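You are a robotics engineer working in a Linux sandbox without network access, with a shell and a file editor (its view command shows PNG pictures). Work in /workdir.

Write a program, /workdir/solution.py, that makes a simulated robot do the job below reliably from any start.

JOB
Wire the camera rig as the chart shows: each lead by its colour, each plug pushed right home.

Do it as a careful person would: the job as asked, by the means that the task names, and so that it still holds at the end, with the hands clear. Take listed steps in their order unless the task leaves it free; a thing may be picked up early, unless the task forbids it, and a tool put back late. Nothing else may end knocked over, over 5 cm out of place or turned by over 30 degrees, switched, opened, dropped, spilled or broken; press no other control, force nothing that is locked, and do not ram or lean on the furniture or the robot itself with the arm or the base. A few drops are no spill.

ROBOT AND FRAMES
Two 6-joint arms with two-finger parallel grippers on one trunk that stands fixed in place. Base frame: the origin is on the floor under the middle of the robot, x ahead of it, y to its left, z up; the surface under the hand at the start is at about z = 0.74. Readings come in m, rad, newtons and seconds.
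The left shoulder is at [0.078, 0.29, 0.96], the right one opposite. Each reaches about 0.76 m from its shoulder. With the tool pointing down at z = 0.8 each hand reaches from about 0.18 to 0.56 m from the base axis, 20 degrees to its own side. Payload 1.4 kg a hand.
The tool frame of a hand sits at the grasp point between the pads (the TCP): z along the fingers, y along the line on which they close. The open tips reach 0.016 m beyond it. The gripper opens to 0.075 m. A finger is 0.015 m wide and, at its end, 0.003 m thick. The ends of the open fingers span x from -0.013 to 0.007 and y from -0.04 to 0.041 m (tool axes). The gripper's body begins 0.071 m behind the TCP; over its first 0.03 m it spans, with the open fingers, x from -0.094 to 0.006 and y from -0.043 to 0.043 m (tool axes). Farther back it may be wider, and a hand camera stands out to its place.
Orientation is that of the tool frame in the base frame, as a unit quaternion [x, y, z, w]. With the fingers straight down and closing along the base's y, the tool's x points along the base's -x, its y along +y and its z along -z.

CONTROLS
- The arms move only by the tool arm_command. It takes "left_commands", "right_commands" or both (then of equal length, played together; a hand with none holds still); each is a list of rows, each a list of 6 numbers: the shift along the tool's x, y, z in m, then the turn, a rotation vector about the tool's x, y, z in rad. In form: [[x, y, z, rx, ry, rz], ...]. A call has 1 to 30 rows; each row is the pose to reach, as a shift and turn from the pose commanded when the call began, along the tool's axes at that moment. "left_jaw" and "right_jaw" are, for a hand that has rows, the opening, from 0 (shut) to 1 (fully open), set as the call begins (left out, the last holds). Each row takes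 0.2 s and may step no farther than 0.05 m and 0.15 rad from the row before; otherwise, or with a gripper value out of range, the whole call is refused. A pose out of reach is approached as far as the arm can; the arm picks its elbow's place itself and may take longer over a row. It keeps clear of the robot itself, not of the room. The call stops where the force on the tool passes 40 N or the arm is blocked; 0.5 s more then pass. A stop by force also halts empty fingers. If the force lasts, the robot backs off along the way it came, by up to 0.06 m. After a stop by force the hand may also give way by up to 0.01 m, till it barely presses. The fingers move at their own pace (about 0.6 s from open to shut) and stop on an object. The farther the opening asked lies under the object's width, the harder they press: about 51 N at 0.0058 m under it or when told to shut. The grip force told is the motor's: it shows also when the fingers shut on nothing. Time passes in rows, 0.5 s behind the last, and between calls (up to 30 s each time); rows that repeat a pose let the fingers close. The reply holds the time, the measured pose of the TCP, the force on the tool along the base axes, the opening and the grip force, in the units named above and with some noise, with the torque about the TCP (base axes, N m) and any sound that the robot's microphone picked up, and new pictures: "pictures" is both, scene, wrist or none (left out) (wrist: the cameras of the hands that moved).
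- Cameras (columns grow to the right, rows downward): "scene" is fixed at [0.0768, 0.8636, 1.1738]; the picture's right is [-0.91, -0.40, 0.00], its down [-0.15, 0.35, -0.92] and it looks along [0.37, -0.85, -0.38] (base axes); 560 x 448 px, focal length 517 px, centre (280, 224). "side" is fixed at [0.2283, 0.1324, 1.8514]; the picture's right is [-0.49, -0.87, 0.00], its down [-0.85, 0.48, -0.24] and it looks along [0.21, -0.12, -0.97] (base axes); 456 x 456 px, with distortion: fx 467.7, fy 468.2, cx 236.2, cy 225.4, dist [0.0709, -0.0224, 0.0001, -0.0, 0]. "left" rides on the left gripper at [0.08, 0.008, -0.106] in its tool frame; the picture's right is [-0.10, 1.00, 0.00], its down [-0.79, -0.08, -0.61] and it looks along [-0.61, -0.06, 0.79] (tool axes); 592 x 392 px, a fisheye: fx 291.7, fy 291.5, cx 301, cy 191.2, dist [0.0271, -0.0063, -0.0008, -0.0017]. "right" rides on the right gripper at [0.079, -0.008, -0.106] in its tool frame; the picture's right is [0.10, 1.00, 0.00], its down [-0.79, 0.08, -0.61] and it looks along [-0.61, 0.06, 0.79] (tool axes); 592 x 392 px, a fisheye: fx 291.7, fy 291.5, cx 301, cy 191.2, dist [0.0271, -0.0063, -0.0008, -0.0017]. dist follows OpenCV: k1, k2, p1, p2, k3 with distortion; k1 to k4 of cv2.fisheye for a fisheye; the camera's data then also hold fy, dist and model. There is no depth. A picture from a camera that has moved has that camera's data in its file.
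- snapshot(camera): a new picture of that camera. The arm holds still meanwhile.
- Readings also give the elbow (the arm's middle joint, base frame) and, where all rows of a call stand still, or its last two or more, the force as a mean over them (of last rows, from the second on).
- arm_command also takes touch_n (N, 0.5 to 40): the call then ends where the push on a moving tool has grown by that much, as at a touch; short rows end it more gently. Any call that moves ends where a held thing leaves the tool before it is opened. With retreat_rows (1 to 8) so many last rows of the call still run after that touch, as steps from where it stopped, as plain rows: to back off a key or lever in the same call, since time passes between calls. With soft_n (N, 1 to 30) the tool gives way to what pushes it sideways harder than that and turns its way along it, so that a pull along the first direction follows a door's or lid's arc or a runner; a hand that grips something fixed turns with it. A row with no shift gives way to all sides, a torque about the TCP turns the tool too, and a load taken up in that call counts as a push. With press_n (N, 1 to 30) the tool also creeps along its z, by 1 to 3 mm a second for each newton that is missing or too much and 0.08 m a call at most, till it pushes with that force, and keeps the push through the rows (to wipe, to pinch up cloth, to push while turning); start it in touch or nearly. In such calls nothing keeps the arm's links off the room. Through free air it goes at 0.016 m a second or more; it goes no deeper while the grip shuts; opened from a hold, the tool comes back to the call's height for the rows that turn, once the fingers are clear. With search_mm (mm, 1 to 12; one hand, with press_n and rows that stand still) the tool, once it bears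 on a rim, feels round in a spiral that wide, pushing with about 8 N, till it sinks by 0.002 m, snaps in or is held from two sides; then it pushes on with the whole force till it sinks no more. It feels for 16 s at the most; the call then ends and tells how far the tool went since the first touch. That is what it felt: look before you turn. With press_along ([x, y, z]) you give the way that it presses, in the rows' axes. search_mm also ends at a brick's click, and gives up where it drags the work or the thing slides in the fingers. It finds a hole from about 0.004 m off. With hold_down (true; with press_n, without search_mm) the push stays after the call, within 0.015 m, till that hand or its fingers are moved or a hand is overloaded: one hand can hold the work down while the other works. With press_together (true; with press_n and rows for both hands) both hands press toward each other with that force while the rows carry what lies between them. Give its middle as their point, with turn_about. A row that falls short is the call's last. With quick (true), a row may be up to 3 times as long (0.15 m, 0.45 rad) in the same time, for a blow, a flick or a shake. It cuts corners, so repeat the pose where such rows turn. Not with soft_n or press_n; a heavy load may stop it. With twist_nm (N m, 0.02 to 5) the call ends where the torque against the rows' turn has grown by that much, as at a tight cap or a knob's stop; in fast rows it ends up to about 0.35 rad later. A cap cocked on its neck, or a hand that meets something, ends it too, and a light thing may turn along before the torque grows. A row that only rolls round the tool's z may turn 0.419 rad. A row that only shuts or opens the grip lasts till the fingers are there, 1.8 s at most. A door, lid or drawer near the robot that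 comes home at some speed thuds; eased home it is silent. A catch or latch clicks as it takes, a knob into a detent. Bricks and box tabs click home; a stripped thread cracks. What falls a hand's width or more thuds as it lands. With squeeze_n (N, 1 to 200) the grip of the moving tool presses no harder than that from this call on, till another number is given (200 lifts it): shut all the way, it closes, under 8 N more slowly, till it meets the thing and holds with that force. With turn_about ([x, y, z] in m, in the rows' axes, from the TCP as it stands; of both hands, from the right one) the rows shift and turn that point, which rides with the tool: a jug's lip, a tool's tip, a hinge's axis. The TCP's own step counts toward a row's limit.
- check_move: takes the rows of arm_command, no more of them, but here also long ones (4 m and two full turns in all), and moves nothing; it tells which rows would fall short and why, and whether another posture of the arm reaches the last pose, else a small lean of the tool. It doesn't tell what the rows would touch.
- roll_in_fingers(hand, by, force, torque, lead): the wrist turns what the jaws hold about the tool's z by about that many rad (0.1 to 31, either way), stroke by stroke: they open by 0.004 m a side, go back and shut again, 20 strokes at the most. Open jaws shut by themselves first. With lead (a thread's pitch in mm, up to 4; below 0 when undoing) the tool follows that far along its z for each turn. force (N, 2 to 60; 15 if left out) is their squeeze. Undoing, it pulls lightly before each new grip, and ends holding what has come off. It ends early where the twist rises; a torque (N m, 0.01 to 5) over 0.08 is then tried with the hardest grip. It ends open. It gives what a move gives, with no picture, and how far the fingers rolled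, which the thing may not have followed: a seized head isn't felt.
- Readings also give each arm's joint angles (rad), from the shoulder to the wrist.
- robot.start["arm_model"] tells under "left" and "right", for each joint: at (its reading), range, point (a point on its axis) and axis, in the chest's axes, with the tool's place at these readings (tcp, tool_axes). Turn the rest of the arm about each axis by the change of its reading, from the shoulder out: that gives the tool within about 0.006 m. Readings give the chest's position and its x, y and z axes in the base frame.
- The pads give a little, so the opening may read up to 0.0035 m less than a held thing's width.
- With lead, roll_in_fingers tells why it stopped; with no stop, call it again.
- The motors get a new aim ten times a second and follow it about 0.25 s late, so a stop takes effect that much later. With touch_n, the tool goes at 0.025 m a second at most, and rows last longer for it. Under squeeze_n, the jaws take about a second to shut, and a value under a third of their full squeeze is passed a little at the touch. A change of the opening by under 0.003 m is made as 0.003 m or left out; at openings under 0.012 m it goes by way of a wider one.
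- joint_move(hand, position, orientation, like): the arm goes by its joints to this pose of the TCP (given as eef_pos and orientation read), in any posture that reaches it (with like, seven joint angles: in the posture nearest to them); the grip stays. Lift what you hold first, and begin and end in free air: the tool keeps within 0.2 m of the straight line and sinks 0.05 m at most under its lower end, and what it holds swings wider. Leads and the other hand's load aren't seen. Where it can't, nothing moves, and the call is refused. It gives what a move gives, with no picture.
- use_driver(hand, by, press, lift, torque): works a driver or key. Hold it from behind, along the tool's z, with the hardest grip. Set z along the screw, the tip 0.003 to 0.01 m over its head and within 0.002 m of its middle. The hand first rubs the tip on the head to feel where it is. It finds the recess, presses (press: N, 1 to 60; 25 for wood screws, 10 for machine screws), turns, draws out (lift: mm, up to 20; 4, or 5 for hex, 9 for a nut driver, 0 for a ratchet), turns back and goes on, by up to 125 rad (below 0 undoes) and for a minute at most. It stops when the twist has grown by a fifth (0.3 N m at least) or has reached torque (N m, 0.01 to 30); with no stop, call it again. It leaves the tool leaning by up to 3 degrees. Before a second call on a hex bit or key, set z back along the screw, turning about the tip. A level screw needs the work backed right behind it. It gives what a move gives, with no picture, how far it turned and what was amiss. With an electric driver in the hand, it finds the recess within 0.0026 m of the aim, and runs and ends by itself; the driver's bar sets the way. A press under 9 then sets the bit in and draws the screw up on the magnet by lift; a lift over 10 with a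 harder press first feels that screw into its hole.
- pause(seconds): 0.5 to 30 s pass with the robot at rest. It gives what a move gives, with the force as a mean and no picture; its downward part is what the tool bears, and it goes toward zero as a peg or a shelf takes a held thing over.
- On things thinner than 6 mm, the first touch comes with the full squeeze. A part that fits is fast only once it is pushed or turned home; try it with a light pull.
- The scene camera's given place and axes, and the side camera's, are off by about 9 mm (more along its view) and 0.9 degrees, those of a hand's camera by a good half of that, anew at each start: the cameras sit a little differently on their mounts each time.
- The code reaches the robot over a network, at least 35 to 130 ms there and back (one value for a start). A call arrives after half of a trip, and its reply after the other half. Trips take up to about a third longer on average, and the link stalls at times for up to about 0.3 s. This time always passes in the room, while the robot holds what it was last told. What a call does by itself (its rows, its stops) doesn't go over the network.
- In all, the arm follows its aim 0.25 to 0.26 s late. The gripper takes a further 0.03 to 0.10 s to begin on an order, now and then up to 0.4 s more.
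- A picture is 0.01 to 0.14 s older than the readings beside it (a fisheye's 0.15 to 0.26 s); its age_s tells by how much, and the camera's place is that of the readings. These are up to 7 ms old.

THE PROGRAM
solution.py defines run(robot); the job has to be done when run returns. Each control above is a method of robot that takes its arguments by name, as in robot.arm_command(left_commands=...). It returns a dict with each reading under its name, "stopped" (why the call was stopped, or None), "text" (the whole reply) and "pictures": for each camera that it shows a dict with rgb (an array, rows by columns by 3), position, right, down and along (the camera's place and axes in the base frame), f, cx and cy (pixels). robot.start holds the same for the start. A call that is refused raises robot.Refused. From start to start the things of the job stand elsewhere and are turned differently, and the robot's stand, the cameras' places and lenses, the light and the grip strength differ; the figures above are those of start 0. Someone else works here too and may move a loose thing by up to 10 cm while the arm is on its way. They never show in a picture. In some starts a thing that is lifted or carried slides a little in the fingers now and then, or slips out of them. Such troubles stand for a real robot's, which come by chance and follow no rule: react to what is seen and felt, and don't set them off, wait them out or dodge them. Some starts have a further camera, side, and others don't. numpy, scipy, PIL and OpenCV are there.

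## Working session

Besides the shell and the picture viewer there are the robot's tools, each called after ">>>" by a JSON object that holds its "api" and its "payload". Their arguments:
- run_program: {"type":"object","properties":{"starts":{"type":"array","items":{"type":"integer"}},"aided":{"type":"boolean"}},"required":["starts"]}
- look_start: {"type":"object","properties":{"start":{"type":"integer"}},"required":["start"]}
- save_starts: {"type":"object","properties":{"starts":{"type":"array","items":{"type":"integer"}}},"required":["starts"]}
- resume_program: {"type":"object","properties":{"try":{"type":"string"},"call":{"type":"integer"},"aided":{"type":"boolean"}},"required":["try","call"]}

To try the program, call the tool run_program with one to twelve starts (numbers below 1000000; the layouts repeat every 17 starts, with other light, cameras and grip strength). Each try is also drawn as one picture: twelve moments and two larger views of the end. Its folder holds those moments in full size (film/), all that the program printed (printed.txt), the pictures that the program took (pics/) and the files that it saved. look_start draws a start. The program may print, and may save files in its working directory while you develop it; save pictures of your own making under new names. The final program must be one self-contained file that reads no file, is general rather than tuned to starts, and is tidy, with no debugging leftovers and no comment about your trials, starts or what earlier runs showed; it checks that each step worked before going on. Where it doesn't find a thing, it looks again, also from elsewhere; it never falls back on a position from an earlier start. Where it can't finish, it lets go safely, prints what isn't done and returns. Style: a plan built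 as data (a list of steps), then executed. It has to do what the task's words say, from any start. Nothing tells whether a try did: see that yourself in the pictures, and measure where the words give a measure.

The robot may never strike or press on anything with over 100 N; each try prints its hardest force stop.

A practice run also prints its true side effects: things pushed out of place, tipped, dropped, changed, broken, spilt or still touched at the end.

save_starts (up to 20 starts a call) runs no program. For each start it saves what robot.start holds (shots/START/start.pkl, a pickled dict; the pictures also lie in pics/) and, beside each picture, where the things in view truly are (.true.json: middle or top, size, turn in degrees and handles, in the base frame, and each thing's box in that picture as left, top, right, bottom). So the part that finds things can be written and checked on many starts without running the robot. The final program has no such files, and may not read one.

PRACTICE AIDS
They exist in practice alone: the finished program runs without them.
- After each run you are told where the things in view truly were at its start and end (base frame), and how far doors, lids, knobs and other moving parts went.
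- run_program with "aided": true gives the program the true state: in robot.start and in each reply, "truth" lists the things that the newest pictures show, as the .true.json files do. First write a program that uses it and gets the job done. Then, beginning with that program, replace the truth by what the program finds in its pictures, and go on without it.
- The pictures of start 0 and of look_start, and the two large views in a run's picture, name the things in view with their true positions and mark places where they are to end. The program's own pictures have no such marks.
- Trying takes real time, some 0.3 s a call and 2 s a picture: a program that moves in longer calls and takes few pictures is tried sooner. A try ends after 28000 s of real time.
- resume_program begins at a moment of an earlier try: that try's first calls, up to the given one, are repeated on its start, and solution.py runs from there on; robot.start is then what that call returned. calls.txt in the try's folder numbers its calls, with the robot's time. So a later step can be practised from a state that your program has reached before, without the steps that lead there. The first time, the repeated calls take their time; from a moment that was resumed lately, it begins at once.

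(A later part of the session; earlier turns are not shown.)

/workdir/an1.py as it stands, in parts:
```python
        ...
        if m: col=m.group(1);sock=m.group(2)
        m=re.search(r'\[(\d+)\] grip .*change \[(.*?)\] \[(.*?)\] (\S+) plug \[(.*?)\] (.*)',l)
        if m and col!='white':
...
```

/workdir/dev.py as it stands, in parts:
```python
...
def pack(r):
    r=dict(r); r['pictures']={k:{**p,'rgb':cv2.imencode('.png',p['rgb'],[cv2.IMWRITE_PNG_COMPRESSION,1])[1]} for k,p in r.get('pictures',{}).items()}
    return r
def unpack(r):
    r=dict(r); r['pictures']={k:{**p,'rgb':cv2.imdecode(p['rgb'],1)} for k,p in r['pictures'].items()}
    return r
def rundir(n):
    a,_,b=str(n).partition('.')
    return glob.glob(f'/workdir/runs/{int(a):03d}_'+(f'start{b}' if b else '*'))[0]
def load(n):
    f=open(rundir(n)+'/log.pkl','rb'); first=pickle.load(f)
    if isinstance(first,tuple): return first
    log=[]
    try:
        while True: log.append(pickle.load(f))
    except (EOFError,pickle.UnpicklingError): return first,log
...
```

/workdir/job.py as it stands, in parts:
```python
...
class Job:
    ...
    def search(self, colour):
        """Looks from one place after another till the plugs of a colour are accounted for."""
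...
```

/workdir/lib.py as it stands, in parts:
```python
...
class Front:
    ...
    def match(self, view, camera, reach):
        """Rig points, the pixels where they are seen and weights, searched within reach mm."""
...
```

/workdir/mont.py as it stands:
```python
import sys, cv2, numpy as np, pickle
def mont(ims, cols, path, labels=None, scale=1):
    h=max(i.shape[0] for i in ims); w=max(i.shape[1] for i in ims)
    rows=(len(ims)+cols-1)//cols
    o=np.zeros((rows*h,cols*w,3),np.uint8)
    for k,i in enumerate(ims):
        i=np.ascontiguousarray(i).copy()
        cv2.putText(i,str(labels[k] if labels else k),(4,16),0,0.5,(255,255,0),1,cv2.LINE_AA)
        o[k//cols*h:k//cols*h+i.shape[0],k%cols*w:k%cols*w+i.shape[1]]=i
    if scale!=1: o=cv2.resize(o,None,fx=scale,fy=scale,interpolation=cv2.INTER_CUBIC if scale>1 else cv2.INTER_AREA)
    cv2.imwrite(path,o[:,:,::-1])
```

>>> {"api": "run_program", "payload": {"starts": [9,10,11,12,13,14,15,16,1,2,4,5], "aided": true}}

```text
start 9: the program ran to its end; ended at 1072 s after 483 calls; force stops 0; side effects: none; picture: runs/022_start9/film.png
truly, at the start (base frame, m): white lead middle [0.37, 0.228, 0.744]; white plug middle [0.472, 0.293, 0.747], turned -71.0 degrees; white plug middle [0.489, 0.246, 0.747], turned -70.0 degrees; red lead middle [0.387, 0.188, 0.743]; red plug middle [0.509, 0.192, 0.746], turned -103.0 degrees; red plug middle [0.493, 0.142, 0.746], turned -97.0 degrees; green lead middle [0.332, 0.078, 0.743]; green plug middle [0.449, 0.053, 0.746], turned -114.0 degrees; green plug middle [0.429, 0.008, 0.746], turned -114.0 degrees; yellow lead middle [0.285, -0.032, 0.743]; yellow plug middle [0.404, -0.053, 0.746], turned -112.0 degrees; yellow plug middle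 [0.386, -0.099, 0.746], turned -112.0 degrees; purple lead middle [0.371, -0.128, 0.743]; purple plug middle [0.491, -0.143, 0.746], turned -110.0 degrees; purple plug middle [0.474, -0.19, 0.746], turned -110.0 degrees; black lead middle [0.371, -0.327, 0.743]
truly, at the end (base frame, m): white lead middle [0.395, 0.222, 0.752]; white plug middle [0.525, 0.285, 0.781], turned -90.0 degrees; white plug middle [0.483, 0.144, 0.748], turned -73.0 degrees; red lead middle [0.397, 0.078, 0.754]; red plug middle [0.488, 0.118, 0.746], turned -116.0 degrees; red plug middle [0.523, 0.021, 0.781], turned -90.0 degrees; green lead middle [0.457, 0.001, 0.776]; green plug middle [0.525, 0.053, 0.752], turned -101.0 degrees; green plug middle [0.523, -0.084, 0.781], turned -90.0 degrees; yellow lead middle [0.423, -0.111, 0.772]; yellow plug middle [0.525, -0.198, 0.781], turned -90.0 degrees; yellow plug middle [0.525, -0.021, 0.781], turned -91.0 degrees; purple lead middle [0.411, -0.187, 0.761]; purple plug middle [0.525, -0.126, 0.781], turned -89.0 degrees; purple plug middle [0.525, -0.243, 0.781], turned -90.0 degrees; black lead middle [0.409, -0.325, 0.762]
483 calls 19 setbacks; Not plugged in: RECORDER/LAN, RECORDER/CAM A, RECORDER/CAM B

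start 10: the program ran to its end; ended at 765 s after 358 calls; force stops 0; side effects: none; picture: runs/022_start10/film.png
truly, at the start (base frame, m): white lead middle [0.374, 0.473, 0.743]; white plug middle [0.493, 0.456, 0.747], turned -110.0 degrees; white plug middle [0.476, 0.409, 0.747], turned -110.0 degrees; red lead middle [0.402, 0.252, 0.744]; red plug middle [0.488, 0.333, 0.746], turned -59.0 degrees; red plug middle [0.515, 0.291, 0.746], turned -59.0 degrees; green lead middle [0.358, 0.193, 0.743]; green plug middle [0.474, 0.198, 0.746], turned -98.0 degrees; green plug middle [0.47, 0.151, 0.746], turned -100.0 degrees; yellow lead middle [0.367, 0.117, 0.743]; yellow plug middle [0.486, 0.095, 0.746], turned -113.0 degrees; yellow plug middle [0.467, 0.049, 0.746], turned -113.0 degrees; purple lead middle [0.262, -0.146, 0.743]; purple plug middle [0.372, -0.095, 0.746], turned -77.0 degrees; purple plug middle [0.383, -0.144, 0.746], turned -77.0 degrees; black lead middle [0.366, -0.226, 0.743]
truly, at the end (base frame, m): white lead middle [0.41, 0.341, 0.762]; white plug middle [0.525, 0.385, 0.781], turned -90.0 degrees; white plug middle [0.525, 0.295, 0.782], turned -90.0 degrees; red lead middle [0.428, 0.186, 0.767]; red plug middle [0.523, 0.121, 0.781], turned -90.0 degrees; red plug middle [0.523, 0.245, 0.781], turned -89.0 degrees; green lead middle [0.419, 0.103, 0.761]; green plug middle [0.521, 0.193, 0.781], turned -85.0 degrees; green plug middle [0.523, 0.016, 0.781], turned -90.0 degrees; yellow lead middle [0.417, -0.009, 0.759]; yellow plug middle [0.525, 0.079, 0.781], turned -90.0 degrees; yellow plug middle [0.525, -0.098, 0.781], turned -90.0 degrees; purple lead middle [0.411, -0.086, 0.762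]; purple plug middle [0.525, -0.026, 0.781], turned -90.0 degrees; purple plug middle [0.525, -0.143, 0.781], turned -90.0 degrees; black lead middle [0.409, -0.225, 0.762]
358 calls 5 setbacks; All plugs are in.

start 11: the program ran to its end; ended at 648 s after 304 calls; force stops 0; side effects: none; picture: runs/022_start11/film.png
truly, at the start (base frame, m): white lead middle [0.32, 0.342, 0.744]; white plug middle [0.438, 0.364, 0.747], turned -91.0 degrees; white plug middle [0.438, 0.32, 0.747], turned -89.0 degrees; red lead middle [0.35, 0.287, 0.744]; red plug middle [0.467, 0.268, 0.746], turned -109.0 degrees; red plug middle [0.45, 0.222, 0.746], turned -111.0 degrees; green lead middle [0.353, 0.099, 0.743]; green plug middle [0.458, 0.155, 0.746], turned -74.0 degrees; green plug middle [0.471, 0.106, 0.746], turned -74.0 degrees; yellow lead middle [0.342, 0.013, 0.743]; yellow plug middle [0.462, 0.022, 0.746], turned -98.0 degrees; yellow plug middle [0.456, -0.028, 0.746], turned -98.0 degrees; purple lead middle [0.358, -0.085, 0.743]; purple plug middle [0.476, -0.115, 0.746], turned -116.0 degrees; purple plug middle [0.454, -0.16, 0.746], turned -116.0 degrees; black lead middle [0.362, -0.274, 0.743]
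truly, at the end (base frame, m): white lead middle [0.419, 0.306, 0.765]; white plug middle [0.525, 0.385, 0.782], turned -90.0 degrees; white plug middle [0.525, 0.295, 0.782], turned -89.0 degrees; red lead middle [0.413, 0.196, 0.762]; red plug middle [0.523, 0.245, 0.781], turned -90.0 degrees; red plug middle [0.523, 0.121, 0.781], turned -90.0 degrees; green lead middle [0.416, 0.103, 0.762]; green plug middle [0.522, 0.194, 0.78], turned -87.0 degrees; green plug middle [0.523, 0.016, 0.781], turned -90.0 degrees; yellow lead middle [0.417, -0.008, 0.761]; yellow plug middle [0.526, 0.079, 0.781], turned -90.0 degrees; yellow plug middle [0.525, -0.098, 0.781], turned -90.0 degrees; purple lead middle [0.413, -0.083, 0.76]; purple plug middle [0.525, -0.026, 0.781], turned -89.0 degrees; purple plug middle [0.525, -0.143, 0.781], turned -90.0 degrees; black lead middle [0.409, -0.226, 0.761]
304 calls 6 setbacks; All plugs are in.

start 12: the program ran to its end; ended at 493 s after 230 calls; force stops 0; side effects: none; picture: runs/022_start12/film.png
truly, at the start (base frame, m): white lead middle [0.372, 0.363, 0.744]; white plug middle [0.463, 0.441, 0.747], turned -62.0 degrees; white plug middle [0.487, 0.397, 0.747], turned -62.0 degrees; red lead middle [0.39, 0.282, 0.743]; red plug middle [0.509, 0.282, 0.746], turned -102.0 degrees; red plug middle [0.498, 0.233, 0.746], turned -103.0 degrees; green lead middle [0.389, 0.105, 0.743]; green plug middle [0.502, 0.142, 0.746], turned -84.0 degrees; green plug middle [0.507, 0.093, 0.746], turned -84.0 degrees; yellow lead middle [0.326, -0.054, 0.743]; yellow plug middle [0.43, 0.008, 0.746], turned -71.0 degrees; yellow plug middle [0.446, -0.039, 0.746], turned -71.0 degrees; purple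 lead middle [0.307, -0.134, 0.743]; purple plug middle [0.422, -0.096, 0.746], turned -83.0 degrees; purple plug middle [0.428, -0.145, 0.746], turned -83.0 degrees; black lead middle [0.387, -0.27, 0.743]
truly, at the end (base frame, m): white lead middle [0.418, 0.341, 0.762]; white plug middle [0.525, 0.295, 0.782], turned -90.0 degrees; white plug middle [0.525, 0.385, 0.781], turned -90.0 degrees; red lead middle [0.411, 0.182, 0.763]; red plug middle [0.523, 0.245, 0.782], turned -90.0 degrees; red plug middle [0.523, 0.121, 0.781], turned -90.0 degrees; green lead middle [0.416, 0.106, 0.762]; green plug middle [0.523, 0.195, 0.781], turned -90.0 degrees; green plug middle [0.523, 0.016, 0.782], turned -91.0 degrees; yellow lead middle [0.416, -0.009, 0.764]; yellow plug middle [0.525, 0.079, 0.781], turned -90.0 degrees; yellow plug middle [0.525, -0.098, 0.781], turned -91.0 degrees; purple lead middle [0.411, -0.086, 0.761]; purple plug middle [0.525, -0.026, 0.781], turned -90.0 degrees; purple plug middle [0.525, -0.143, 0.781], turned -90.0 degrees; black lead middle [0.409, -0.219, 0.762]
230 calls 0 setbacks; All plugs are in.

start 13: the program ran to its end; ended at 872 s after 395 calls; force stops 0; side effects: none; picture: runs/022_start13/film.png
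truly, at the start (base frame, m): white lead middle [0.38, 0.423, 0.743]; white plug middle [0.501, 0.428, 0.747], turned -99.0 degrees; white plug middle [0.493, 0.379, 0.747], turned -99.0 degrees; red lead middle [0.324, 0.153, 0.743]; red plug middle [0.4, 0.245, 0.746], turned -52.0 degrees; red plug middle [0.431, 0.206, 0.746], turned -51.0 degrees; green lead middle [0.309, 0.151, 0.745]; green plug middle [0.429, 0.151, 0.746], turned -101.0 degrees; green plug middle [0.416, 0.104, 0.746], turned -101.0 degrees; yellow lead middle [0.358, 0.046, 0.743]; yellow plug middle [0.478, 0.058, 0.746], turned -96.0 degrees; yellow plug middle [0.473, 0.008, 0.746], turned -96.0 degrees; purple lead middle [0.301, -0.109, 0.743]; purple plug middle [0.408, -0.051, 0.746], turned -73.0 degrees; purple plug middle [0.422, -0.099, 0.746], turned -73.0 degrees; black lead middle [0.376, -0.296, 0.743]
truly, at the end (base frame, m): white lead middle [0.41, 0.34, 0.761]; white plug middle [0.525, 0.385, 0.781], turned -90.0 degrees; white plug middle [0.525, 0.295, 0.781], turned -90.0 degrees; red lead middle [0.412, 0.182, 0.762]; red plug middle [0.523, 0.245, 0.782], turned -89.0 degrees; red plug middle [0.523, 0.121, 0.781], turned -90.0 degrees; green lead middle [0.416, 0.105, 0.762]; green plug middle [0.523, 0.195, 0.781], turned -90.0 degrees; green plug middle [0.523, 0.016, 0.781], turned -90.0 degrees; yellow lead middle [0.416, -0.01, 0.761]; yellow plug middle [0.525, 0.079, 0.781], turned -89.0 degrees; yellow plug middle [0.525, -0.098, 0.781], turned -91.0 degrees; purple lead middle [0.411, -0.086, 0.761]; purple plug middle [0.525, -0.026, 0.781], turned -90.0 degrees; purple plug middle [0.525, -0.143, 0.781], turned -90.0 degrees; black lead middle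 [0.418, -0.238, 0.759]
395 calls 12 setbacks; All plugs are in.

start 14: the program ran to its end; ended at 549 s after 262 calls; force stops 0; side effects: none; picture: runs/022_start14/film.png
truly, at the start (base frame, m): white lead middle [0.393, 0.365, 0.743]; white plug middle [0.481, 0.448, 0.747], turned -59.0 degrees; white plug middle [0.507, 0.406, 0.747], turned -59.0 degrees; red lead middle [0.341, 0.201, 0.744]; red plug middle [0.425, 0.286, 0.746], turned -55.0 degrees; red plug middle [0.449, 0.244, 0.746], turned -60.0 degrees; green lead middle [0.294, 0.115, 0.744]; green plug middle [0.406, 0.137, 0.746], turned -94.0 degrees; green plug middle [0.414, 0.092, 0.746], turned -88.0 degrees; yellow lead middle [0.388, 0.044, 0.744]; yellow plug middle [0.498, 0.097, 0.746], turned -80.0 degrees; yellow plug middle [0.507, 0.047, 0.746], turned -80.0 degrees; purple lead middle [0.364, -0.015, 0.743]; purple plug middle [0.485, -0.019, 0.746], turned -104.0 degrees; purple plug middle [0.473, -0.067, 0.746], turned -104.0 degrees; black lead middle [0.364, -0.19, 0.743]
truly, at the end (base frame, m): white lead middle [0.41, 0.339, 0.762]; white plug middle [0.525, 0.385, 0.781], turned -90.0 degrees; white plug middle [0.525, 0.295, 0.782], turned -90.0 degrees; red lead middle [0.414, 0.165, 0.763]; red plug middle [0.523, 0.244, 0.782], turned -88.0 degrees; red plug middle [0.523, 0.121, 0.781], turned -90.0 degrees; green lead middle [0.417, 0.121, 0.761]; green plug middle [0.521, 0.193, 0.781], turned -86.0 degrees; green plug middle [0.522, 0.017, 0.78], turned -93.0 degrees; yellow lead middle [0.417, -0.013, 0.76]; yellow plug middle [0.525, 0.079, 0.781], turned -90.0 degrees; yellow plug middle [0.525, -0.098, 0.781], turned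 -91.0 degrees; purple lead middle [0.411, -0.083, 0.761]; purple plug middle [0.525, -0.026, 0.781], turned -90.0 degrees; purple plug middle [0.525, -0.143, 0.781], turned -90.0 degrees; black lead middle [0.409, -0.229, 0.761]
262 calls 2 setbacks; All plugs are in.

start 15: the program ran to its end; ended at 596 s after 273 calls; force stops 0; side effects: none; picture: runs/022_start15/film.png
truly, at the start (base frame, m): white lead middle [0.344, 0.366, 0.743]; white plug middle [0.461, 0.397, 0.747], turned -87.0 degrees; white plug middle [0.463, 0.347, 0.747], turned -87.0 degrees; red lead middle [0.331, 0.252, 0.743]; red plug middle [0.449, 0.264, 0.746], turned -96.0 degrees; red plug middle [0.443, 0.215, 0.746], turned -96.0 degrees; green lead middle [0.307, 0.123, 0.743]; green plug middle [0.429, 0.135, 0.746], turned -93.0 degrees; green plug middle [0.416, 0.089, 0.746], turned -96.0 degrees; yellow lead middle [0.319, 0.056, 0.744]; yellow plug middle [0.432, 0.021, 0.746], turned -118.0 degrees; yellow plug middle [0.413, -0.025, 0.746], turned -121.0 degrees; purple lead middle [0.387, -0.077, 0.743]; purple plug middle [0.508, -0.069, 0.746], turned -98.0 degrees; purple plug middle [0.501, -0.118, 0.746], turned -98.0 degrees; black lead middle [0.279, -0.179, 0.743]
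truly, at the end (base frame, m): white lead middle [0.41, 0.341, 0.763]; white plug middle [0.525, 0.385, 0.781], turned -90.0 degrees; white plug middle [0.525, 0.295, 0.782], turned -90.0 degrees; red lead middle [0.411, 0.186, 0.763]; red plug middle [0.522, 0.245, 0.781], turned -91.0 degrees; red plug middle [0.523, 0.121, 0.781], turned -90.0 degrees; green lead middle [0.416, 0.105, 0.761]; green plug middle [0.523, 0.195, 0.781], turned -90.0 degrees; green plug middle [0.523, 0.016, 0.781], turned -90.0 degrees; yellow lead middle [0.416, -0.008, 0.762]; yellow plug middle [0.525, 0.079, 0.781], turned -90.0 degrees; yellow plug middle [0.525, -0.098, 0.781], turned -90.0 degrees; purple lead middle [0.433, -0.106, 0.761]; purple plug middle [0.525, -0.026, 0.781], turned -90.0 degrees; purple plug middle [0.525, -0.143, 0.781], turned -90.0 degrees; black lead middle [0.409, -0.227, 0.762]
273 calls 3 setbacks; All plugs are in.

start 16: the program ran to its end; ended at 693 s after 321 calls; force stops 0; side effects: none; picture: runs/022_start16/film.png
truly, at the start (base frame, m): white lead middle [0.331, 0.316, 0.743]; white plug middle [0.433, 0.381, 0.747], turned -69.0 degrees; white plug middle [0.45, 0.334, 0.747], turned -69.0 degrees; red lead middle [0.377, 0.245, 0.743]; red plug middle [0.494, 0.267, 0.746], turned -92.0 degrees; red plug middle [0.492, 0.217, 0.746], turned -92.0 degrees; green lead middle [0.352, 0.07, 0.745]; green plug middle [0.438, 0.155, 0.746], turned -58.0 degrees; green plug middle [0.461, 0.112, 0.746], turned -58.0 degrees; yellow lead middle [0.391, 0.048, 0.744]; yellow plug middle [0.508, 0.02, 0.746], turned -116.0 degrees; yellow plug middle [0.488, -0.025, 0.746], turned -115.0 degrees; purple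 lead middle [0.321, -0.034, 0.744]; purple plug middle [0.431, -0.083, 0.746], turned -123.0 degrees; purple plug middle [0.406, -0.121, 0.746], turned -125.0 degrees; black lead middle [0.325, -0.143, 0.743]
truly, at the end (base frame, m): white lead middle [0.41, 0.341, 0.761]; white plug middle [0.525, 0.385, 0.781], turned -90.0 degrees; white plug middle [0.525, 0.295, 0.781], turned -90.0 degrees; red lead middle [0.409, 0.189, 0.761]; red plug middle [0.523, 0.245, 0.781], turned -90.0 degrees; red plug middle [0.52, 0.124, 0.779], turned -99.0 degrees; green lead middle [0.397, 0.132, 0.755]; green plug middle [0.523, 0.195, 0.781], turned -90.0 degrees; green plug middle [0.479, 0.095, 0.754], turned -72.0 degrees; yellow lead middle [0.418, 0.002, 0.763]; yellow plug middle [0.524, 0.079, 0.781], turned -90.0 degrees; yellow plug middle [0.525, -0.098, 0.781], turned -91.0 degrees; purple lead middle [0.418, -0.099, 0.762]; purple plug middle [0.525, -0.026, 0.781], turned -90.0 degrees; purple plug middle [0.525, -0.143, 0.781], turned -90.0 degrees; black lead middle [0.409, -0.228, 0.761]
321 calls 9 setbacks; Not plugged in: CAMERA B/DATA

start 1: the program ran to its end; ended at 550 s after 248 calls; force stops 0; side effects: none; picture: runs/022_start1/film.png
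truly, at the start (base frame, m): white lead middle [0.356, 0.372, 0.743]; white plug middle [0.467, 0.418, 0.747], turned -79.0 degrees; white plug middle [0.477, 0.369, 0.747], turned -79.0 degrees; red lead middle [0.296, 0.201, 0.743]; red plug middle [0.408, 0.24, 0.746], turned -83.0 degrees; red plug middle [0.414, 0.191, 0.746], turned -83.0 degrees; green lead middle [0.4, 0.06, 0.743]; green plug middle [0.485, 0.144, 0.746], turned -58.0 degrees; green plug middle [0.512, 0.101, 0.746], turned -58.0 degrees; yellow lead middle [0.381, 0.009, 0.746]; yellow plug middle [0.501, 0.019, 0.746], turned -98.0 degrees; yellow plug middle [0.494, -0.031, 0.746], turned -98.0 degrees; purple lead middle [0.248, -0.063, 0.743]; purple plug middle [0.354, -0.004, 0.746], turned -73.0 degrees; purple plug middle [0.369, -0.052, 0.746], turned -73.0 degrees; black lead middle [0.398, -0.204, 0.743]
truly, at the end (base frame, m): white lead middle [0.41, 0.341, 0.761]; white plug middle [0.525, 0.385, 0.781], turned -90.0 degrees; white plug middle [0.525, 0.295, 0.781], turned -90.0 degrees; red lead middle [0.411, 0.184, 0.762]; red plug middle [0.523, 0.245, 0.781], turned -90.0 degrees; red plug middle [0.523, 0.121, 0.781], turned -90.0 degrees; green lead middle [0.471, 0.063, 0.803]; green plug middle [0.523, 0.195, 0.781], turned -89.0 degrees; green plug middle [0.523, 0.016, 0.781], turned -89.0 degrees; yellow lead middle [0.421, -0.03, 0.763]; yellow plug middle [0.525, 0.079, 0.781], turned -90.0 degrees; yellow plug middle [0.525, -0.098, 0.781], turned -90.0 degrees; purple lead middle [0.412, -0.074, 0.762]; purple plug middle [0.525, -0.026, 0.781], turned -91.0 degrees; purple plug middle [0.525, -0.143, 0.781], turned -91.0 degrees; black lead middle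 [0.409, -0.229, 0.762]
248 calls 1 setbacks; All plugs are in.

start 2: the program ran to its end; ended at 526 s after 243 calls; force stops 0; side effects: none; picture: runs/022_start2/film.png
truly, at the start (base frame, m): white lead middle [0.386, 0.411, 0.743]; white plug middle [0.499, 0.453, 0.747], turned -82.0 degrees; white plug middle [0.507, 0.403, 0.747], turned -82.0 degrees; red lead middle [0.385, 0.229, 0.743]; red plug middle [0.494, 0.276, 0.746], turned -79.0 degrees; red plug middle [0.504, 0.227, 0.746], turned -79.0 degrees; green lead middle [0.327, 0.121, 0.743]; green plug middle [0.437, 0.165, 0.746], turned -80.0 degrees; green plug middle [0.446, 0.116, 0.746], turned -80.0 degrees; yellow lead middle [0.298, -0.025, 0.743]; yellow plug middle [0.408, 0.028, 0.746], turned -76.0 degrees; yellow plug middle [0.419, -0.021, 0.746], turned -76.0 degrees; purple lead middle [0.295, -0.126, 0.744]; purple plug middle [0.394, -0.052, 0.746], turned -68.0 degrees; purple plug middle [0.421, -0.131, 0.747], turned -76.0 degrees; black lead middle [0.368, -0.185, 0.743]
truly, at the end (base frame, m): white lead middle [0.41, 0.339, 0.762]; white plug middle [0.525, 0.385, 0.782], turned -90.0 degrees; white plug middle [0.525, 0.295, 0.781], turned -90.0 degrees; red lead middle [0.411, 0.182, 0.762]; red plug middle [0.523, 0.245, 0.781], turned -90.0 degrees; red plug middle [0.523, 0.121, 0.781], turned -90.0 degrees; green lead middle [0.416, 0.105, 0.759]; green plug middle [0.523, 0.195, 0.78], turned -90.0 degrees; green plug middle [0.523, 0.016, 0.781], turned -90.0 degrees; yellow lead middle [0.416, -0.008, 0.762]; yellow plug middle [0.525, 0.079, 0.781], turned -90.0 degrees; yellow plug middle [0.525, -0.098, 0.781], turned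 -91.0 degrees; purple lead middle [0.411, -0.091, 0.762]; purple plug middle [0.525, -0.026, 0.781], turned -89.0 degrees; purple plug middle [0.525, -0.143, 0.781], turned -90.0 degrees; black lead middle [0.409, -0.224, 0.762]
243 calls 2 setbacks; All plugs are in.

start 4: the program ran to its end; ended at 775 s after 348 calls; force stops 0; side effects: none; picture: runs/022_start4/film.png
truly, at the start (base frame, m): white lead middle [0.302, 0.376, 0.743]; white plug middle [0.422, 0.372, 0.747], turned -103.0 degrees; white plug middle [0.411, 0.324, 0.747], turned -105.0 degrees; red lead middle [0.355, 0.296, 0.743]; red plug middle [0.472, 0.271, 0.746], turned -115.0 degrees; red plug middle [0.451, 0.226, 0.746], turned -115.0 degrees; green lead middle [0.384, 0.157, 0.743]; green plug middle [0.503, 0.152, 0.746], turned -105.0 degrees; green plug middle [0.49, 0.103, 0.746], turned -105.0 degrees; yellow lead middle [0.377, -0.041, 0.743]; yellow plug middle [0.474, 0.031, 0.746], turned -65.0 degrees; yellow plug middle [0.496, -0.014, 0.746], turned -66.0 degrees; purple lead middle [0.308, -0.127, 0.745]; purple plug middle [0.428, -0.135, 0.746], turned 88.0 degrees; purple plug middle [0.409, -0.177, 0.747], turned 57.0 degrees; black lead middle [0.279, -0.226, 0.743]
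truly, at the end (base frame, m): white lead middle [0.41, 0.339, 0.762]; white plug middle [0.525, 0.385, 0.781], turned -90.0 degrees; white plug middle [0.525, 0.295, 0.781], turned -90.0 degrees; red lead middle [0.411, 0.181, 0.763]; red plug middle [0.523, 0.245, 0.781], turned -90.0 degrees; red plug middle [0.523, 0.121, 0.781], turned -90.0 degrees; green lead middle [0.42, 0.1, 0.767]; green plug middle [0.523, 0.195, 0.781], turned -90.0 degrees; green plug middle [0.523, 0.016, 0.781], turned -90.0 degrees; yellow lead middle [0.418, -0.024, 0.762]; yellow plug middle [0.525, 0.079, 0.781], turned -90.0 degrees; yellow plug middle [0.525, -0.098, 0.781], turned -90.0 degrees; purple lead middle [0.422, -0.079, 0.767]; purple plug middle [0.525, -0.026, 0.781], turned 90.0 degrees; purple plug middle [0.525, -0.143, 0.781], turned 89.0 degrees; black lead middle [0.409, -0.228, 0.762]
348 calls 6 setbacks; All plugs are in.

start 5: the program ran to its end; ended at 507 s after 234 calls; force stops 0; side effects: none; picture: runs/022_start5/film.png
truly, at the start (base frame, m): white lead middle [0.332, 0.391, 0.743]; white plug middle [0.446, 0.351, 0.747], turned -121.0 degrees; white plug middle [0.42, 0.308, 0.747], turned -121.0 degrees; red lead middle [0.382, 0.144, 0.745]; red plug middle [0.459, 0.237, 0.746], turned -52.0 degrees; red plug middle [0.487, 0.195, 0.746], turned -52.0 degrees; green lead middle [0.358, 0.105, 0.743]; green plug middle [0.479, 0.1, 0.746], turned -101.0 degrees; green plug middle [0.465, 0.068, 0.746], turned -93.0 degrees; yellow lead middle [0.305, -0.049, 0.743]; yellow plug middle [0.411, 0.011, 0.746], turned -72.0 degrees; yellow plug middle [0.426, -0.037, 0.746], turned -72.0 degrees; purple lead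 middle [0.394, -0.079, 0.743]; purple plug middle [0.511, -0.036, 0.746], turned -95.0 degrees; purple plug middle [0.507, -0.086, 0.746], turned -95.0 degrees; black lead middle [0.313, -0.25, 0.743]
truly, at the end (base frame, m): white lead middle [0.41, 0.341, 0.76]; white plug middle [0.525, 0.385, 0.781], turned -90.0 degrees; white plug middle [0.525, 0.295, 0.78], turned -90.0 degrees; red lead middle [0.411, 0.183, 0.761]; red plug middle [0.523, 0.245, 0.781], turned -90.0 degrees; red plug middle [0.523, 0.121, 0.781], turned -90.0 degrees; green lead middle [0.438, 0.111, 0.764]; green plug middle [0.523, 0.195, 0.781], turned -90.0 degrees; green plug middle [0.523, 0.016, 0.781], turned -91.0 degrees; yellow lead middle [0.416, -0.011, 0.762]; yellow plug middle [0.525, 0.079, 0.781], turned -89.0 degrees; yellow plug middle [0.525, -0.098, 0.781], turned -90.0 degrees; purple lead middle [0.413, -0.1, 0.761]; purple plug middle [0.525, -0.026, 0.781], turned -90.0 degrees; purple plug middle [0.525, -0.143, 0.781], turned -90.0 degrees; black lead middle [0.409, -0.224, 0.761]
234 calls 1 setbacks; All plugs are in.
```

```bash
cd /workdir && for s in 9 10 11 12 13 14 15 16 1 2 4 5; do echo "--- $s: landings $(grep -c '    miss' runs/022_start$s/out.txt) pushes $(grep -c 'push 3' runs/022_start$s/out.txt) blocked $(grep -c blocked runs/022_start$s/out.txt) tow $(grep -c '] tow' runs/022_start$s/out.txt) search $(grep -c 'search' runs/022_start$s/out.txt) home $(grep -c 'press home' runs/022_start$s/out.txt)"; grep -h 'SETBACK\|pop' runs/022_start$s/out.txt | sed 's/SETBACK //; s/the //g' | cut -c1-60 | tr '\n' ';'; echo; done
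```

```text
--- 9: landings 30 pushes 14 blocked 2 tow 16 search 3 home 0
[35] pick plug is not under hand;[153]   !! arm_command ['heard: pop'];[210] pick plug is not under hand;[213] approach plug is not where it was;[225] pick fingers do not get down beside plug;[250] pick fingers do not get down beside plug;[294] pick fingers do not get down beside plug;[298] approach plug is not where it was;[310] pick fingers do not get down beside plug;[321] pick fingers do not get down beside plug;[368] insert plug does not go in;[374] approach plug is not where it was;[398] pick fingers do not get down beside plug;[400]   !! arm_command ['heard: pop'];[413] pick fingers do not get down beside plug;[424] pick fingers do not get down beside plug;[436] pick grip is not on plug alone;[447] pick grip is not on plug alone;[458] pick fingers do not get down beside plug;[467] pick fingers do not get down beside plug;[479] pick grip is not on plug alone;
--- 10: landings 29 pushes 16 blocked 2 tow 5 search 5 home 0
[76] approach plug is not where it was;[135] approach plug is not where it was;[174]   !! arm_command ['heard: pop'];[205] carry plug has shifted in fingers;[240] carry plug has shifted in fingers;[259]   !! arm_command ['heard: pop'];[289] carry plug has shifted in fingers;
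--- 11: landings 21 pushes 15 blocked 3 tow 3 search 2 home 0
[33] insert plug has shifted in fingers;[76] approach plug is not where it was;[95] pick plug is not to be made out in fingers;[177] carry plug has shifted in fingers;[213] pick plug is not to be made out in fingers;[238] pick grip is not on plug alone;
--- 12: landings 23 pushes 14 blocked 2 tow 1 search 0 home 0

--- 13: landings 40 pushes 14 blocked 1 tow 5 search 2 home 0
[51] pick grip is not on plug alone;[66] approach plug is not where it was;[143] pick fingers do not get down beside plug;[153] insert plug has shifted in fingers;[216] insert plug has shifted in fingers;[257] insert plug has shifted in fingers;[280] carry plug has shifted in fingers;[291] insert plug has shifted in fingers;[302] insert plug has shifted in fingers;[309] approach plug is not where it was;[317] insert plug has shifted in fingers;[362] pick fingers do not get down beside plug;
--- 14: landings 18 pushes 16 blocked 5 tow 3 search 1 home 0
[74] approach plug is not where it was;[137] pick plug is not to be made out in fingers;
--- 15: landings 27 pushes 16 blocked 6 tow 2 search 0 home 0
[142] insert plug has shifted in fingers;[230] insert plug has shifted in fingers;[240] pick plug is not under hand;
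--- 16: landings 14 pushes 13 blocked 2 tow 9 search 4 home 0
[86] pick fingers do not get down beside plug;[154] pick fingers do not get down beside plug;[206] pick fingers do not get down beside plug;[235] carry plug has shifted in fingers;[286] look_back plug is not where it was;[298] look_back plug is not where it was;[302] approach plug is not where it was;[306] approach plug is not where it was;[311] approach plug is not where it was;
--- 1: landings 18 pushes 14 blocked 1 tow 2 search 2 home 0
[95] pick plug is not to be made out in fingers;
--- 2: landings 19 pushes 14 blocked 1 tow 2 search 1 home 0
[99] approach plug is not where it was;[219] insert plug has shifted in fingers;
--- 4: landings 33 pushes 21 blocked 3 tow 2 search 1 home 0
[53] insert plug has shifted in fingers;[164] insert plug has shifted in fingers;[213] pick plug is not to be made out in fingers;[244] pick plug is not to be made out in fingers;[252]   !! arm_command ['heard: pop'];[264] push 7.5 29 [-1.3 -0.1 -0.4  0.0  0.2 -0.2] nose [ 1.8;[265] push 30 16 [ 0.6 -0.0 -0.0 -0.0 -0.1  0.2] nose [ 5.0 ;[266] push 33 16 [ 0.1  0.0  0.0  0.0 -0.0 -0.1] nose [ 5.0 ;[267] push 36 17 [ 0.1 -0.5 -0.3  0.1 -0.1  0.0] nose [ 4.9 ;[273] push 7.5 31 [-1.2 -0.2 -0.6  0.1  0.2 -0.2] nose [ 0.5;[276] push 7.5 28 [-1.0 -0.0 -0.2 -0.0  0.2 -0.2] nose [ 3.4;[277] push 30 17 [ 1.0  0.4 -0.7  0.0 -0.1  0.2] nose [8.5 0;[278] push 33 16 [-0.2 -0.1  0.1  0.0  0.0 -0.0] nose [ 8.7 ;[279] push 36 18 [-0.2  0.1  0.0  0.0  0.0 -0.0] nose [9.2 0;[282] insert plug has shifted in fingers;[312] pick plug is not to be made out in fingers;
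--- 5: landings 24 pushes 14 blocked 1 tow 0 search 0 home 0
[210] insert plug has shifted in fingers;
```

```bash
cd /workdir && cat > sec.py <<'E'
"""python sec.py RUN.START 'pattern' [kinds]: sections of the log"""
import sys,re
from dev import rundir
on=False; kinds=sys.argv[3].split(',') if len(sys.argv)>3 else None
rng=re.fullmatch(r'(\d+)-(\d+)',sys.argv[2])
for l in open(rundir(sys.argv[1])+'/out.txt'):
    if rng: m=re.match(r'\[(\d+)\]',l); on=m and int(rng[1])<=int(m[1])<=int(rng[2])
    elif '=====' in l: on=re.search(sys.argv[2],l)
    if on and (not kinds or '=====' in l or 'SETB' in l or any(f' {k}' in l[:16] for k in kinds)):
        l=re.sub(r'\[\(\[.*\)\]','',l) if len(sys.argv)<5 else l
        print(re.sub(r' +',' ',l).replace('[ ','[').rstrip()[:200])
E
python sec.py 22.10 'RECORDER/CAM B' held,land,push,seat,miss;  python sec.py 22.14 'green' held,land,push,seat,miss; python sec.py 22.11 'RECORDER/CAM B' held,land,push,seat,miss
```

```text
[20] ===== green RECORDER/CAM B [-48.2 197.8 -35.8 0.0 0.0 -7.8] try 1
[24] held 21 [-0.2 -0.2 0.1 -0.2 -0.9 0.1] 0.91 0.57 nominal [-3.0 -0.2 -0.1 -0.1 -0.5 0.1]
[25] land [0.0 0.4] lag [-0.8 -2.2] lead [0.6 1.6] nose [-10.6 -1.4 -1.7] [-2.0 0.3 -0.1]
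[26] land [0.0 0.4] lag [-0.4 -0.0] lead [0.9 1.6] nose [0.8 -0.9 -0.5] [-3.3 -0.1 0.8]
[26] miss [-0.9 -0.4]
[27] push 7.5 35 [-0.9 -0.1 -0.6 -0.1 0.2 -0.1] nose [1.5 -0.6 0.0] [-0.1 0.2 -0.1] [-8.5 1.7 -0.2] []
[28] push 30 34 [0.3 0.4 -0.0 0.1 -0.1 -0.0] nose [8.2 -0.3 0.3] [0.1 -1.3 -0.2] [-0.8 -0.4 -1.7] ['snap']
[32] seat RECORDER/CAM B 29 [1.1 0.0 -0.6 0.2 -1.1 0.4] 0.96 1.0 [1.1 0.8]
[105] ===== green RECORDER/CAM B [-117.0 137.3 -35.9 0.0 0.0 -4.5] try 1
[111] held 27 [-0.2 -0.2 0.2 -0.1 -1.0 0.4] 0.88 0.62 nominal [-3.9 -0.2 0.0 -0.0 -0.6 0.4]
[112] land [0.0 0.4] lag [2.2 -6.2] lead [-1.6 4.6] nose [-6.3 1.2 -4.1] [-2.5 0.6 -0.2]
[113] land [0.0 0.4] lag [0.2 -0.6] lead [-1.8 5.0] nose [1.0 -0.1 -0.2] [-4.1 -0.3 1.1]
[113] miss [-0.0 -0.1]
[114] push 7.5 32 [-2.0 0.2 0.2 0.0 0.3 -0.1] nose [2.6 -0.1 0.4] [-0.0 1.5 0.2] [-10.5 0.3 -0.2] []
[115] push 30 28 [1.8 0.1 -1.0 0.0 -0.4 0.1] nose [6.4 0.0 0.6] [-0.2 1.1 0.4] [-2.7 0.3 -2.7] ['snap'] row 5
[120] seat RECORDER/CAM B 27 [0.2 0.1 -0.8 0.4 0.5 0.8] 0.99 1.0 [0.2 -0.1]
[154] ===== green CAMERA B/DATA [-109.2 95.1 -36.0 0.0 0.0 0.9] try 1
[164] ===== green CAMERA B/DATA [-125.9 81.0 -36.0 0.0 0.0 -23.4] try 2
[168] held 13 [0.1 0.0 0.5 -0.3 -0.5 -0.3] 0.74 0.61 nominal [1.2 0.1 0.6 -0.1 -0.6 -0.3]
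[169] land [0.0 0.4] lag [-0.6 -0.6] lead [0.5 0.4] nose [-10.8 -0.4 -2.1] [-2.0 1.5 0.2]
[170] land [0.0 0.4] lag [1.3 -0.1] lead [-0.5 0.5] nose [0.1 1.3 0.5] [-4.7 1.9 -0.5]
[170] miss [1.3 0.1]
[171] land [0.0 0.4] lag [0.3 0.7] lead [-0.7 0.0] nose [0.4 0.5 0.5] [-4.1 1.2 0.9]
[171] miss [0.6 0.3]
[172] push 7.5 27 [-1.6 0.2 0.3 0.2 0.2 -0.2] nose [1.6 0.1 0.8] [0.3 -0.1 -0.2] [-8.4 1.1 -0.7] []
[173] push 30 20 [1.0 0.2 -0.3 -0.1 -0.2 0.1] nose [8.0 -0.0 1.5] [0.1 -1.4 -0.1] [-3.1 1.4 -1.0] ['snap']
[177] seat CAMERA B/DATA 26 [1.5 -0.1 -0.4 0.7 -0.5 -0.3] 0.99 1.0 [1.5 1.2]
[78] ===== green RECORDER/CAM B [-65.4 161.8 -35.9 0.0 0.0 14.4] try 1
[83] held 20 [-0.1 -0.2 0.2 0.3 -0.9 -0.6] 0.94 0.65 nominal [-1.3 -0.2 0.1 0.0 -0.7 -0.6]
[84] land [0.0 0.4] lag [-1.8 0.1] lead [1.3 -0.1] nose [-9.1 -2.0 0.7] [-1.8 0.0 0.3]
[85] land [0.0 0.4] lag [0.1 -0.5] lead [1.3 0.3] nose [1.2 -0.3 -0.7] [-2.1 -0.4 0.5]
[85] miss [-0.2 -0.5]
[86] push 7.5 34 [-1.0 -0.1 -0.1 -0.1 0.3 -0.1] nose [1.7 -0.1 -0.0] [-0.2 -0.6 -0.2] [-7.7 1.4 1.2] []
[87] push 30 32 [0.4 0.2 -0.6 0.1 -0.1 0.0] nose [8.3 0.1 0.4] [-0.2 -2.1 -0.1] [-1.6 -0.3 -4.6] ['snap']
[91] seat RECORDER/CAM B 30 [1.6 -0.0 -0.9 0.0 -1.8 0.0] 1.0 1.0 [1.6 1.4]
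```

```bash
cd /workdir && ls runs/022_start10/ runs/022_start10/film | tr '\n' ' '; for s in 10 11 14 16; do echo; echo $s; grep -h '] seat' runs/022_start$s/out.txt | tail -15 | grep 'CAM \|DATA' | cut -c1-150; done; python sec.py 22.14 'gre' | grep -c . ; grep -h '=====' runs/022_start14/out.txt | cut -c1-60 | tr '\n' ';'
```

```text
runs/022_start10/: calls.txt film film.png log.pkl out.txt pics printed.txt solution.py  runs/022_start10/film: 00_0s.png 01_39s.png 02_64s.png 03_103s.png 04_131s.png 05_188s.png 06_237s.png 07_327s.png 08_410s.png 09_565s.png 10_662s.png 11_765s.png 
10
[351] seat RECORDER/CAM A 16 [ 0.9 -0.1 -0.6 -0.6  0.8  0.5] 0.96 1.0 [0.9 0.6]
[352] seat RECORDER/CAM A 14 [-0.2  0.2  0.0  0.2  1.1  0.5] 1.0 1.0 [-0.2 -0.3]
[353] seat RECORDER/CAM B 20 [-1.3 -0.2 -0.4 -0.1 -2.6  4.6] 0.97 1.0 [-1.3 -1.4]
[353] seat CAMERA A/DATA 20 [ 0.7  0.1 -0.4  0.1 -1.5 -0.3] 1.0 1.0 [0.7 0.6]
[353] seat CAMERA B/DATA 20 [ 0.0  0.0 -0.2  0.2 -0.7 -1.1] 1.0 1.0 [ 0.0 -0.0]

11
[301] seat CAMERA B/DATA 18 [ 0.3 -0.1 -0.2  0.1 -1.1 -0.3] 1.0 1.0 [0.3 0.2]
[301] seat CAMERA A/DATA 18 [ 0.6  0.1 -0.4  0.9 -1.7 -0.1] 1.0 1.0 [0.6 0.5]
[301] seat RECORDER/CAM B 18 [-0.6 -0.3 -0.4  0.0 -3.8  3.4] 1.0 1.0 [-0.6 -0.6]
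[302] seat RECORDER/CAM A 12 [-0.5  0.2  0.2  0.2  0.8 -0.7] 0.97 1.0 [-0.5 -0.6]

14
[259] seat CAMERA B/DATA 27 [-0.4  0.2 -0.4 -0.0 -3.8 -3.1] 1.0 1.0 [-0.4 -0.5]
[259] seat CAMERA A/DATA 27 [ 0.7  0.1 -0.5  0.5 -0.7  0.0] 1.0 1.0 [0.7 0.6]
[259] seat RECORDER/CAM B 27 [-1.2 -0.1 -0.4 -0.0 -1.6  3.8] 1.0 1.0 [-1.2 -1.3]
[260] seat RECORDER/CAM A 11 [-0.3  0.0  0.3  0.1  1.1  1.1] 0.97 1.0 [-0.3 -0.4]

16
[314] seat RECORDER/CAM A 15 [-0.3  0.2  0.2  0.5  0.3 -0.1] 0.99 1.0 [-0.3 -0.4]
[315] seat RECORDER/CAM B 22 [ 0.3  0.2 -0.2  0.2 -0.4  0.7] 1.0 1.0 [0.3 0.2]
[315] seat CAMERA A/DATA 22 [-3.0  1.1 -0.1  1.7 -2.6 -7.5] 0.89 1.0 [-3.3 -3.0]
[315] seat CAMERA B/DATA 22 [-1.8  0.1 -0.1 -0.0 -0.1  0.0] 0.11 0.0 [-1.8 -6.0]
[316] seat CAMERA A/DATA 21 [-3.0  1.0 -0.2  1.7 -2.4 -7.6] 1.0 1.0 [-3.6 -3.0]
50
[20] ===== black SUPPLY/TRIGGER [ -39.2 -179.0  -35.4    0.0;[34] ===== black TRIGGER/POWER [ -51.4 -126.4  -35.4    0.0 ;[46] ===== purple CAMERA B/SYNC [-39.3 -20.9 -35.3   0.0   0;[58] ===== purple TRIGGER/SYNC B [-28.6 -80.2 -35.4   0.0   ;[73] ===== yellow TRIGGER/SYNC A [-16.6  51.6 -35.3   0.0   ;[76] ===== search white;[78] ===== orange SUPPLY/LAMP [ -89.4 -317.0  -35.3    0.0  ;[93] ===== orange LAMP/POWER [ -46.9 -393.3  -35.3    0.0   ;[105] ===== green RECORDER/CAM B [-117.0  137.3  -35.9    0.;[120] ===== white RECORDER/LAN [-18.9 415.1 -34.7   0.0   0.;[133] ===== white NETWORK/LAN [-49.0 453.5 -34.7   0.0   0.0;[142] ===== white NETWORK/LAN [-65.0 456.6 -34.8   0.0   0.0;[154] ===== green CAMERA B/DATA [-109.2   95.1  -36.0    0.0;[164] ===== green CAMERA B/DATA [-125.9   81.0  -36.0    0.0;[177] ===== yellow CAMERA A/SYNC [-24.1 100.2 -35.3   0.0   ;[189] ===== yellow TRIGGER/SYNC A [-10.0  50.6 -35.3   0.0  ;[201] ===== red CAMERA A/DATA [-101.6  253.2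  -35.9    0.0  ;[220] ===== red RECORDER/CAM A [-133.2  259.7  -36.0    0.0 ;[233] ===== yellow TRIGGER/SYNC A [-12.3  27.1 -35.3   0.0  ;[242] ===== yellow TRIGGER/SYNC A [-97.4 -71.0 -35.5   0.0  ;
```

View /workdir/runs/022_start14/film.png

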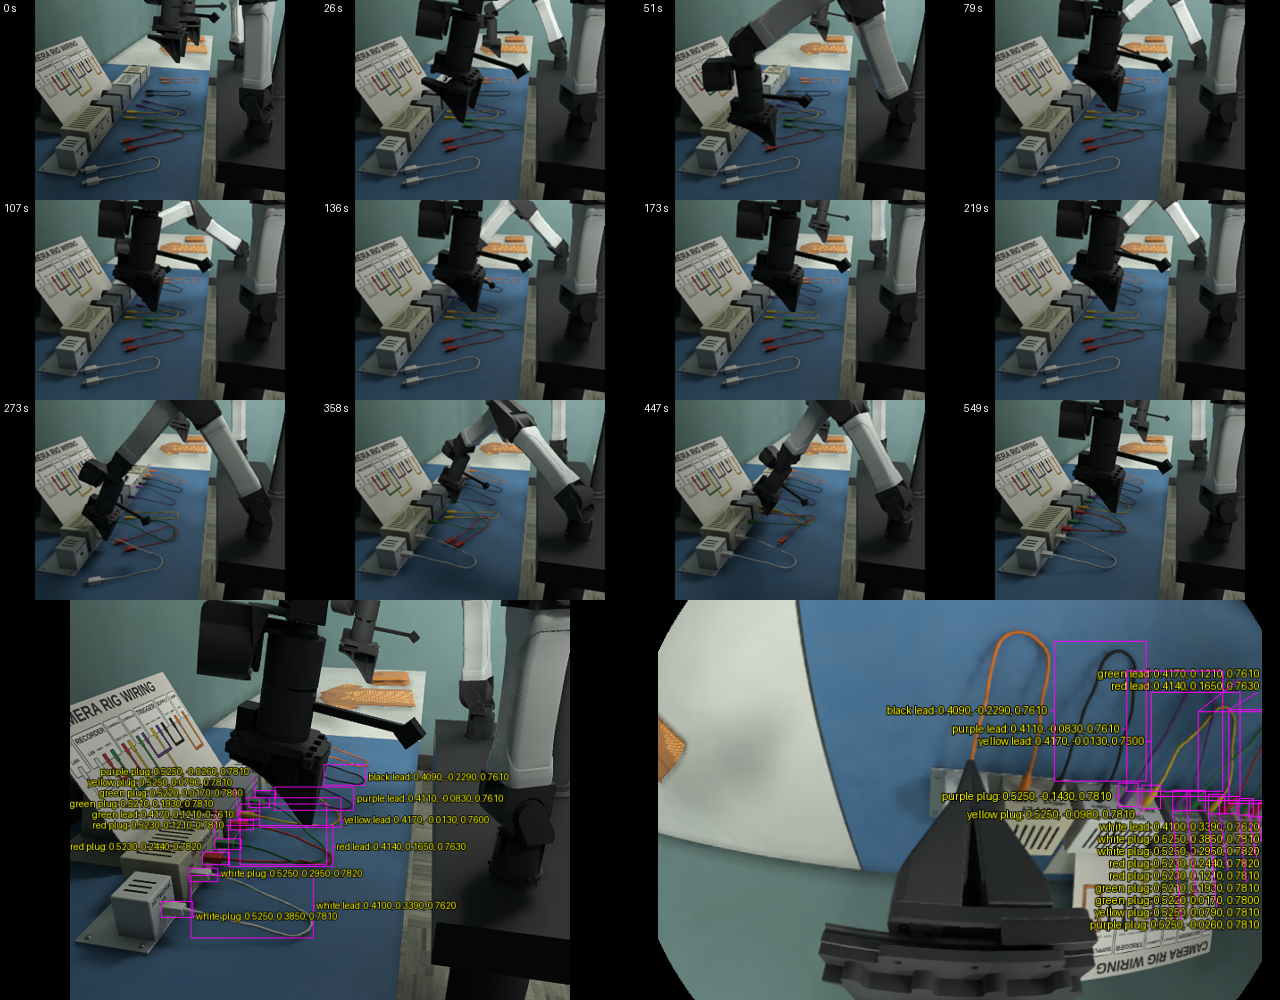

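```bash
cd /workdir && cat > raw.py <<'E'
"""python raw.py RUN.START:call,call ... [-s scale] [-c cols] [-k crop]: raw pictures"""
import sys
from dev import *
from mont import mont
a=sys.argv[1:]; opt={'-s':'1','-c':'3','-k':'None'}
for k in opt:
    if k in a: i=a.index(k); opt[k]=a[i+1]; del a[i:i+2]
ims=[];lab=[];crop=eval(opt['-k']); sc=float(opt['-s'])
for x in a:
    run,calls=x.split(':'); st,log=load(run)
    for c in map(int,calls.split(',')):
        while not log[c-1][2]['pictures']: c+=1
        for p in unpack(log[c-1][2])['pictures'].values():
            im=np.rot90(p['rgb'],2); im=np.clip(im*(110/max(np.median(im),30)),0,255).astype(np.uint8)
            if crop: im=im[crop[1]:crop[3],crop[0]:crop[2]]
            ims.append(cv2.resize(im,None,fx=sc,fy=sc,interpolation=cv2.INTER_CUBIC)); lab.append(f'{run} {c}')
mont(ims,int(opt['-c']),'v/a.png',lab)
E
python raw.py 22.14:259 22.10:353 22.11:301 22.16:315 -s 1.4 -c 2
```

```text
(no output)
```

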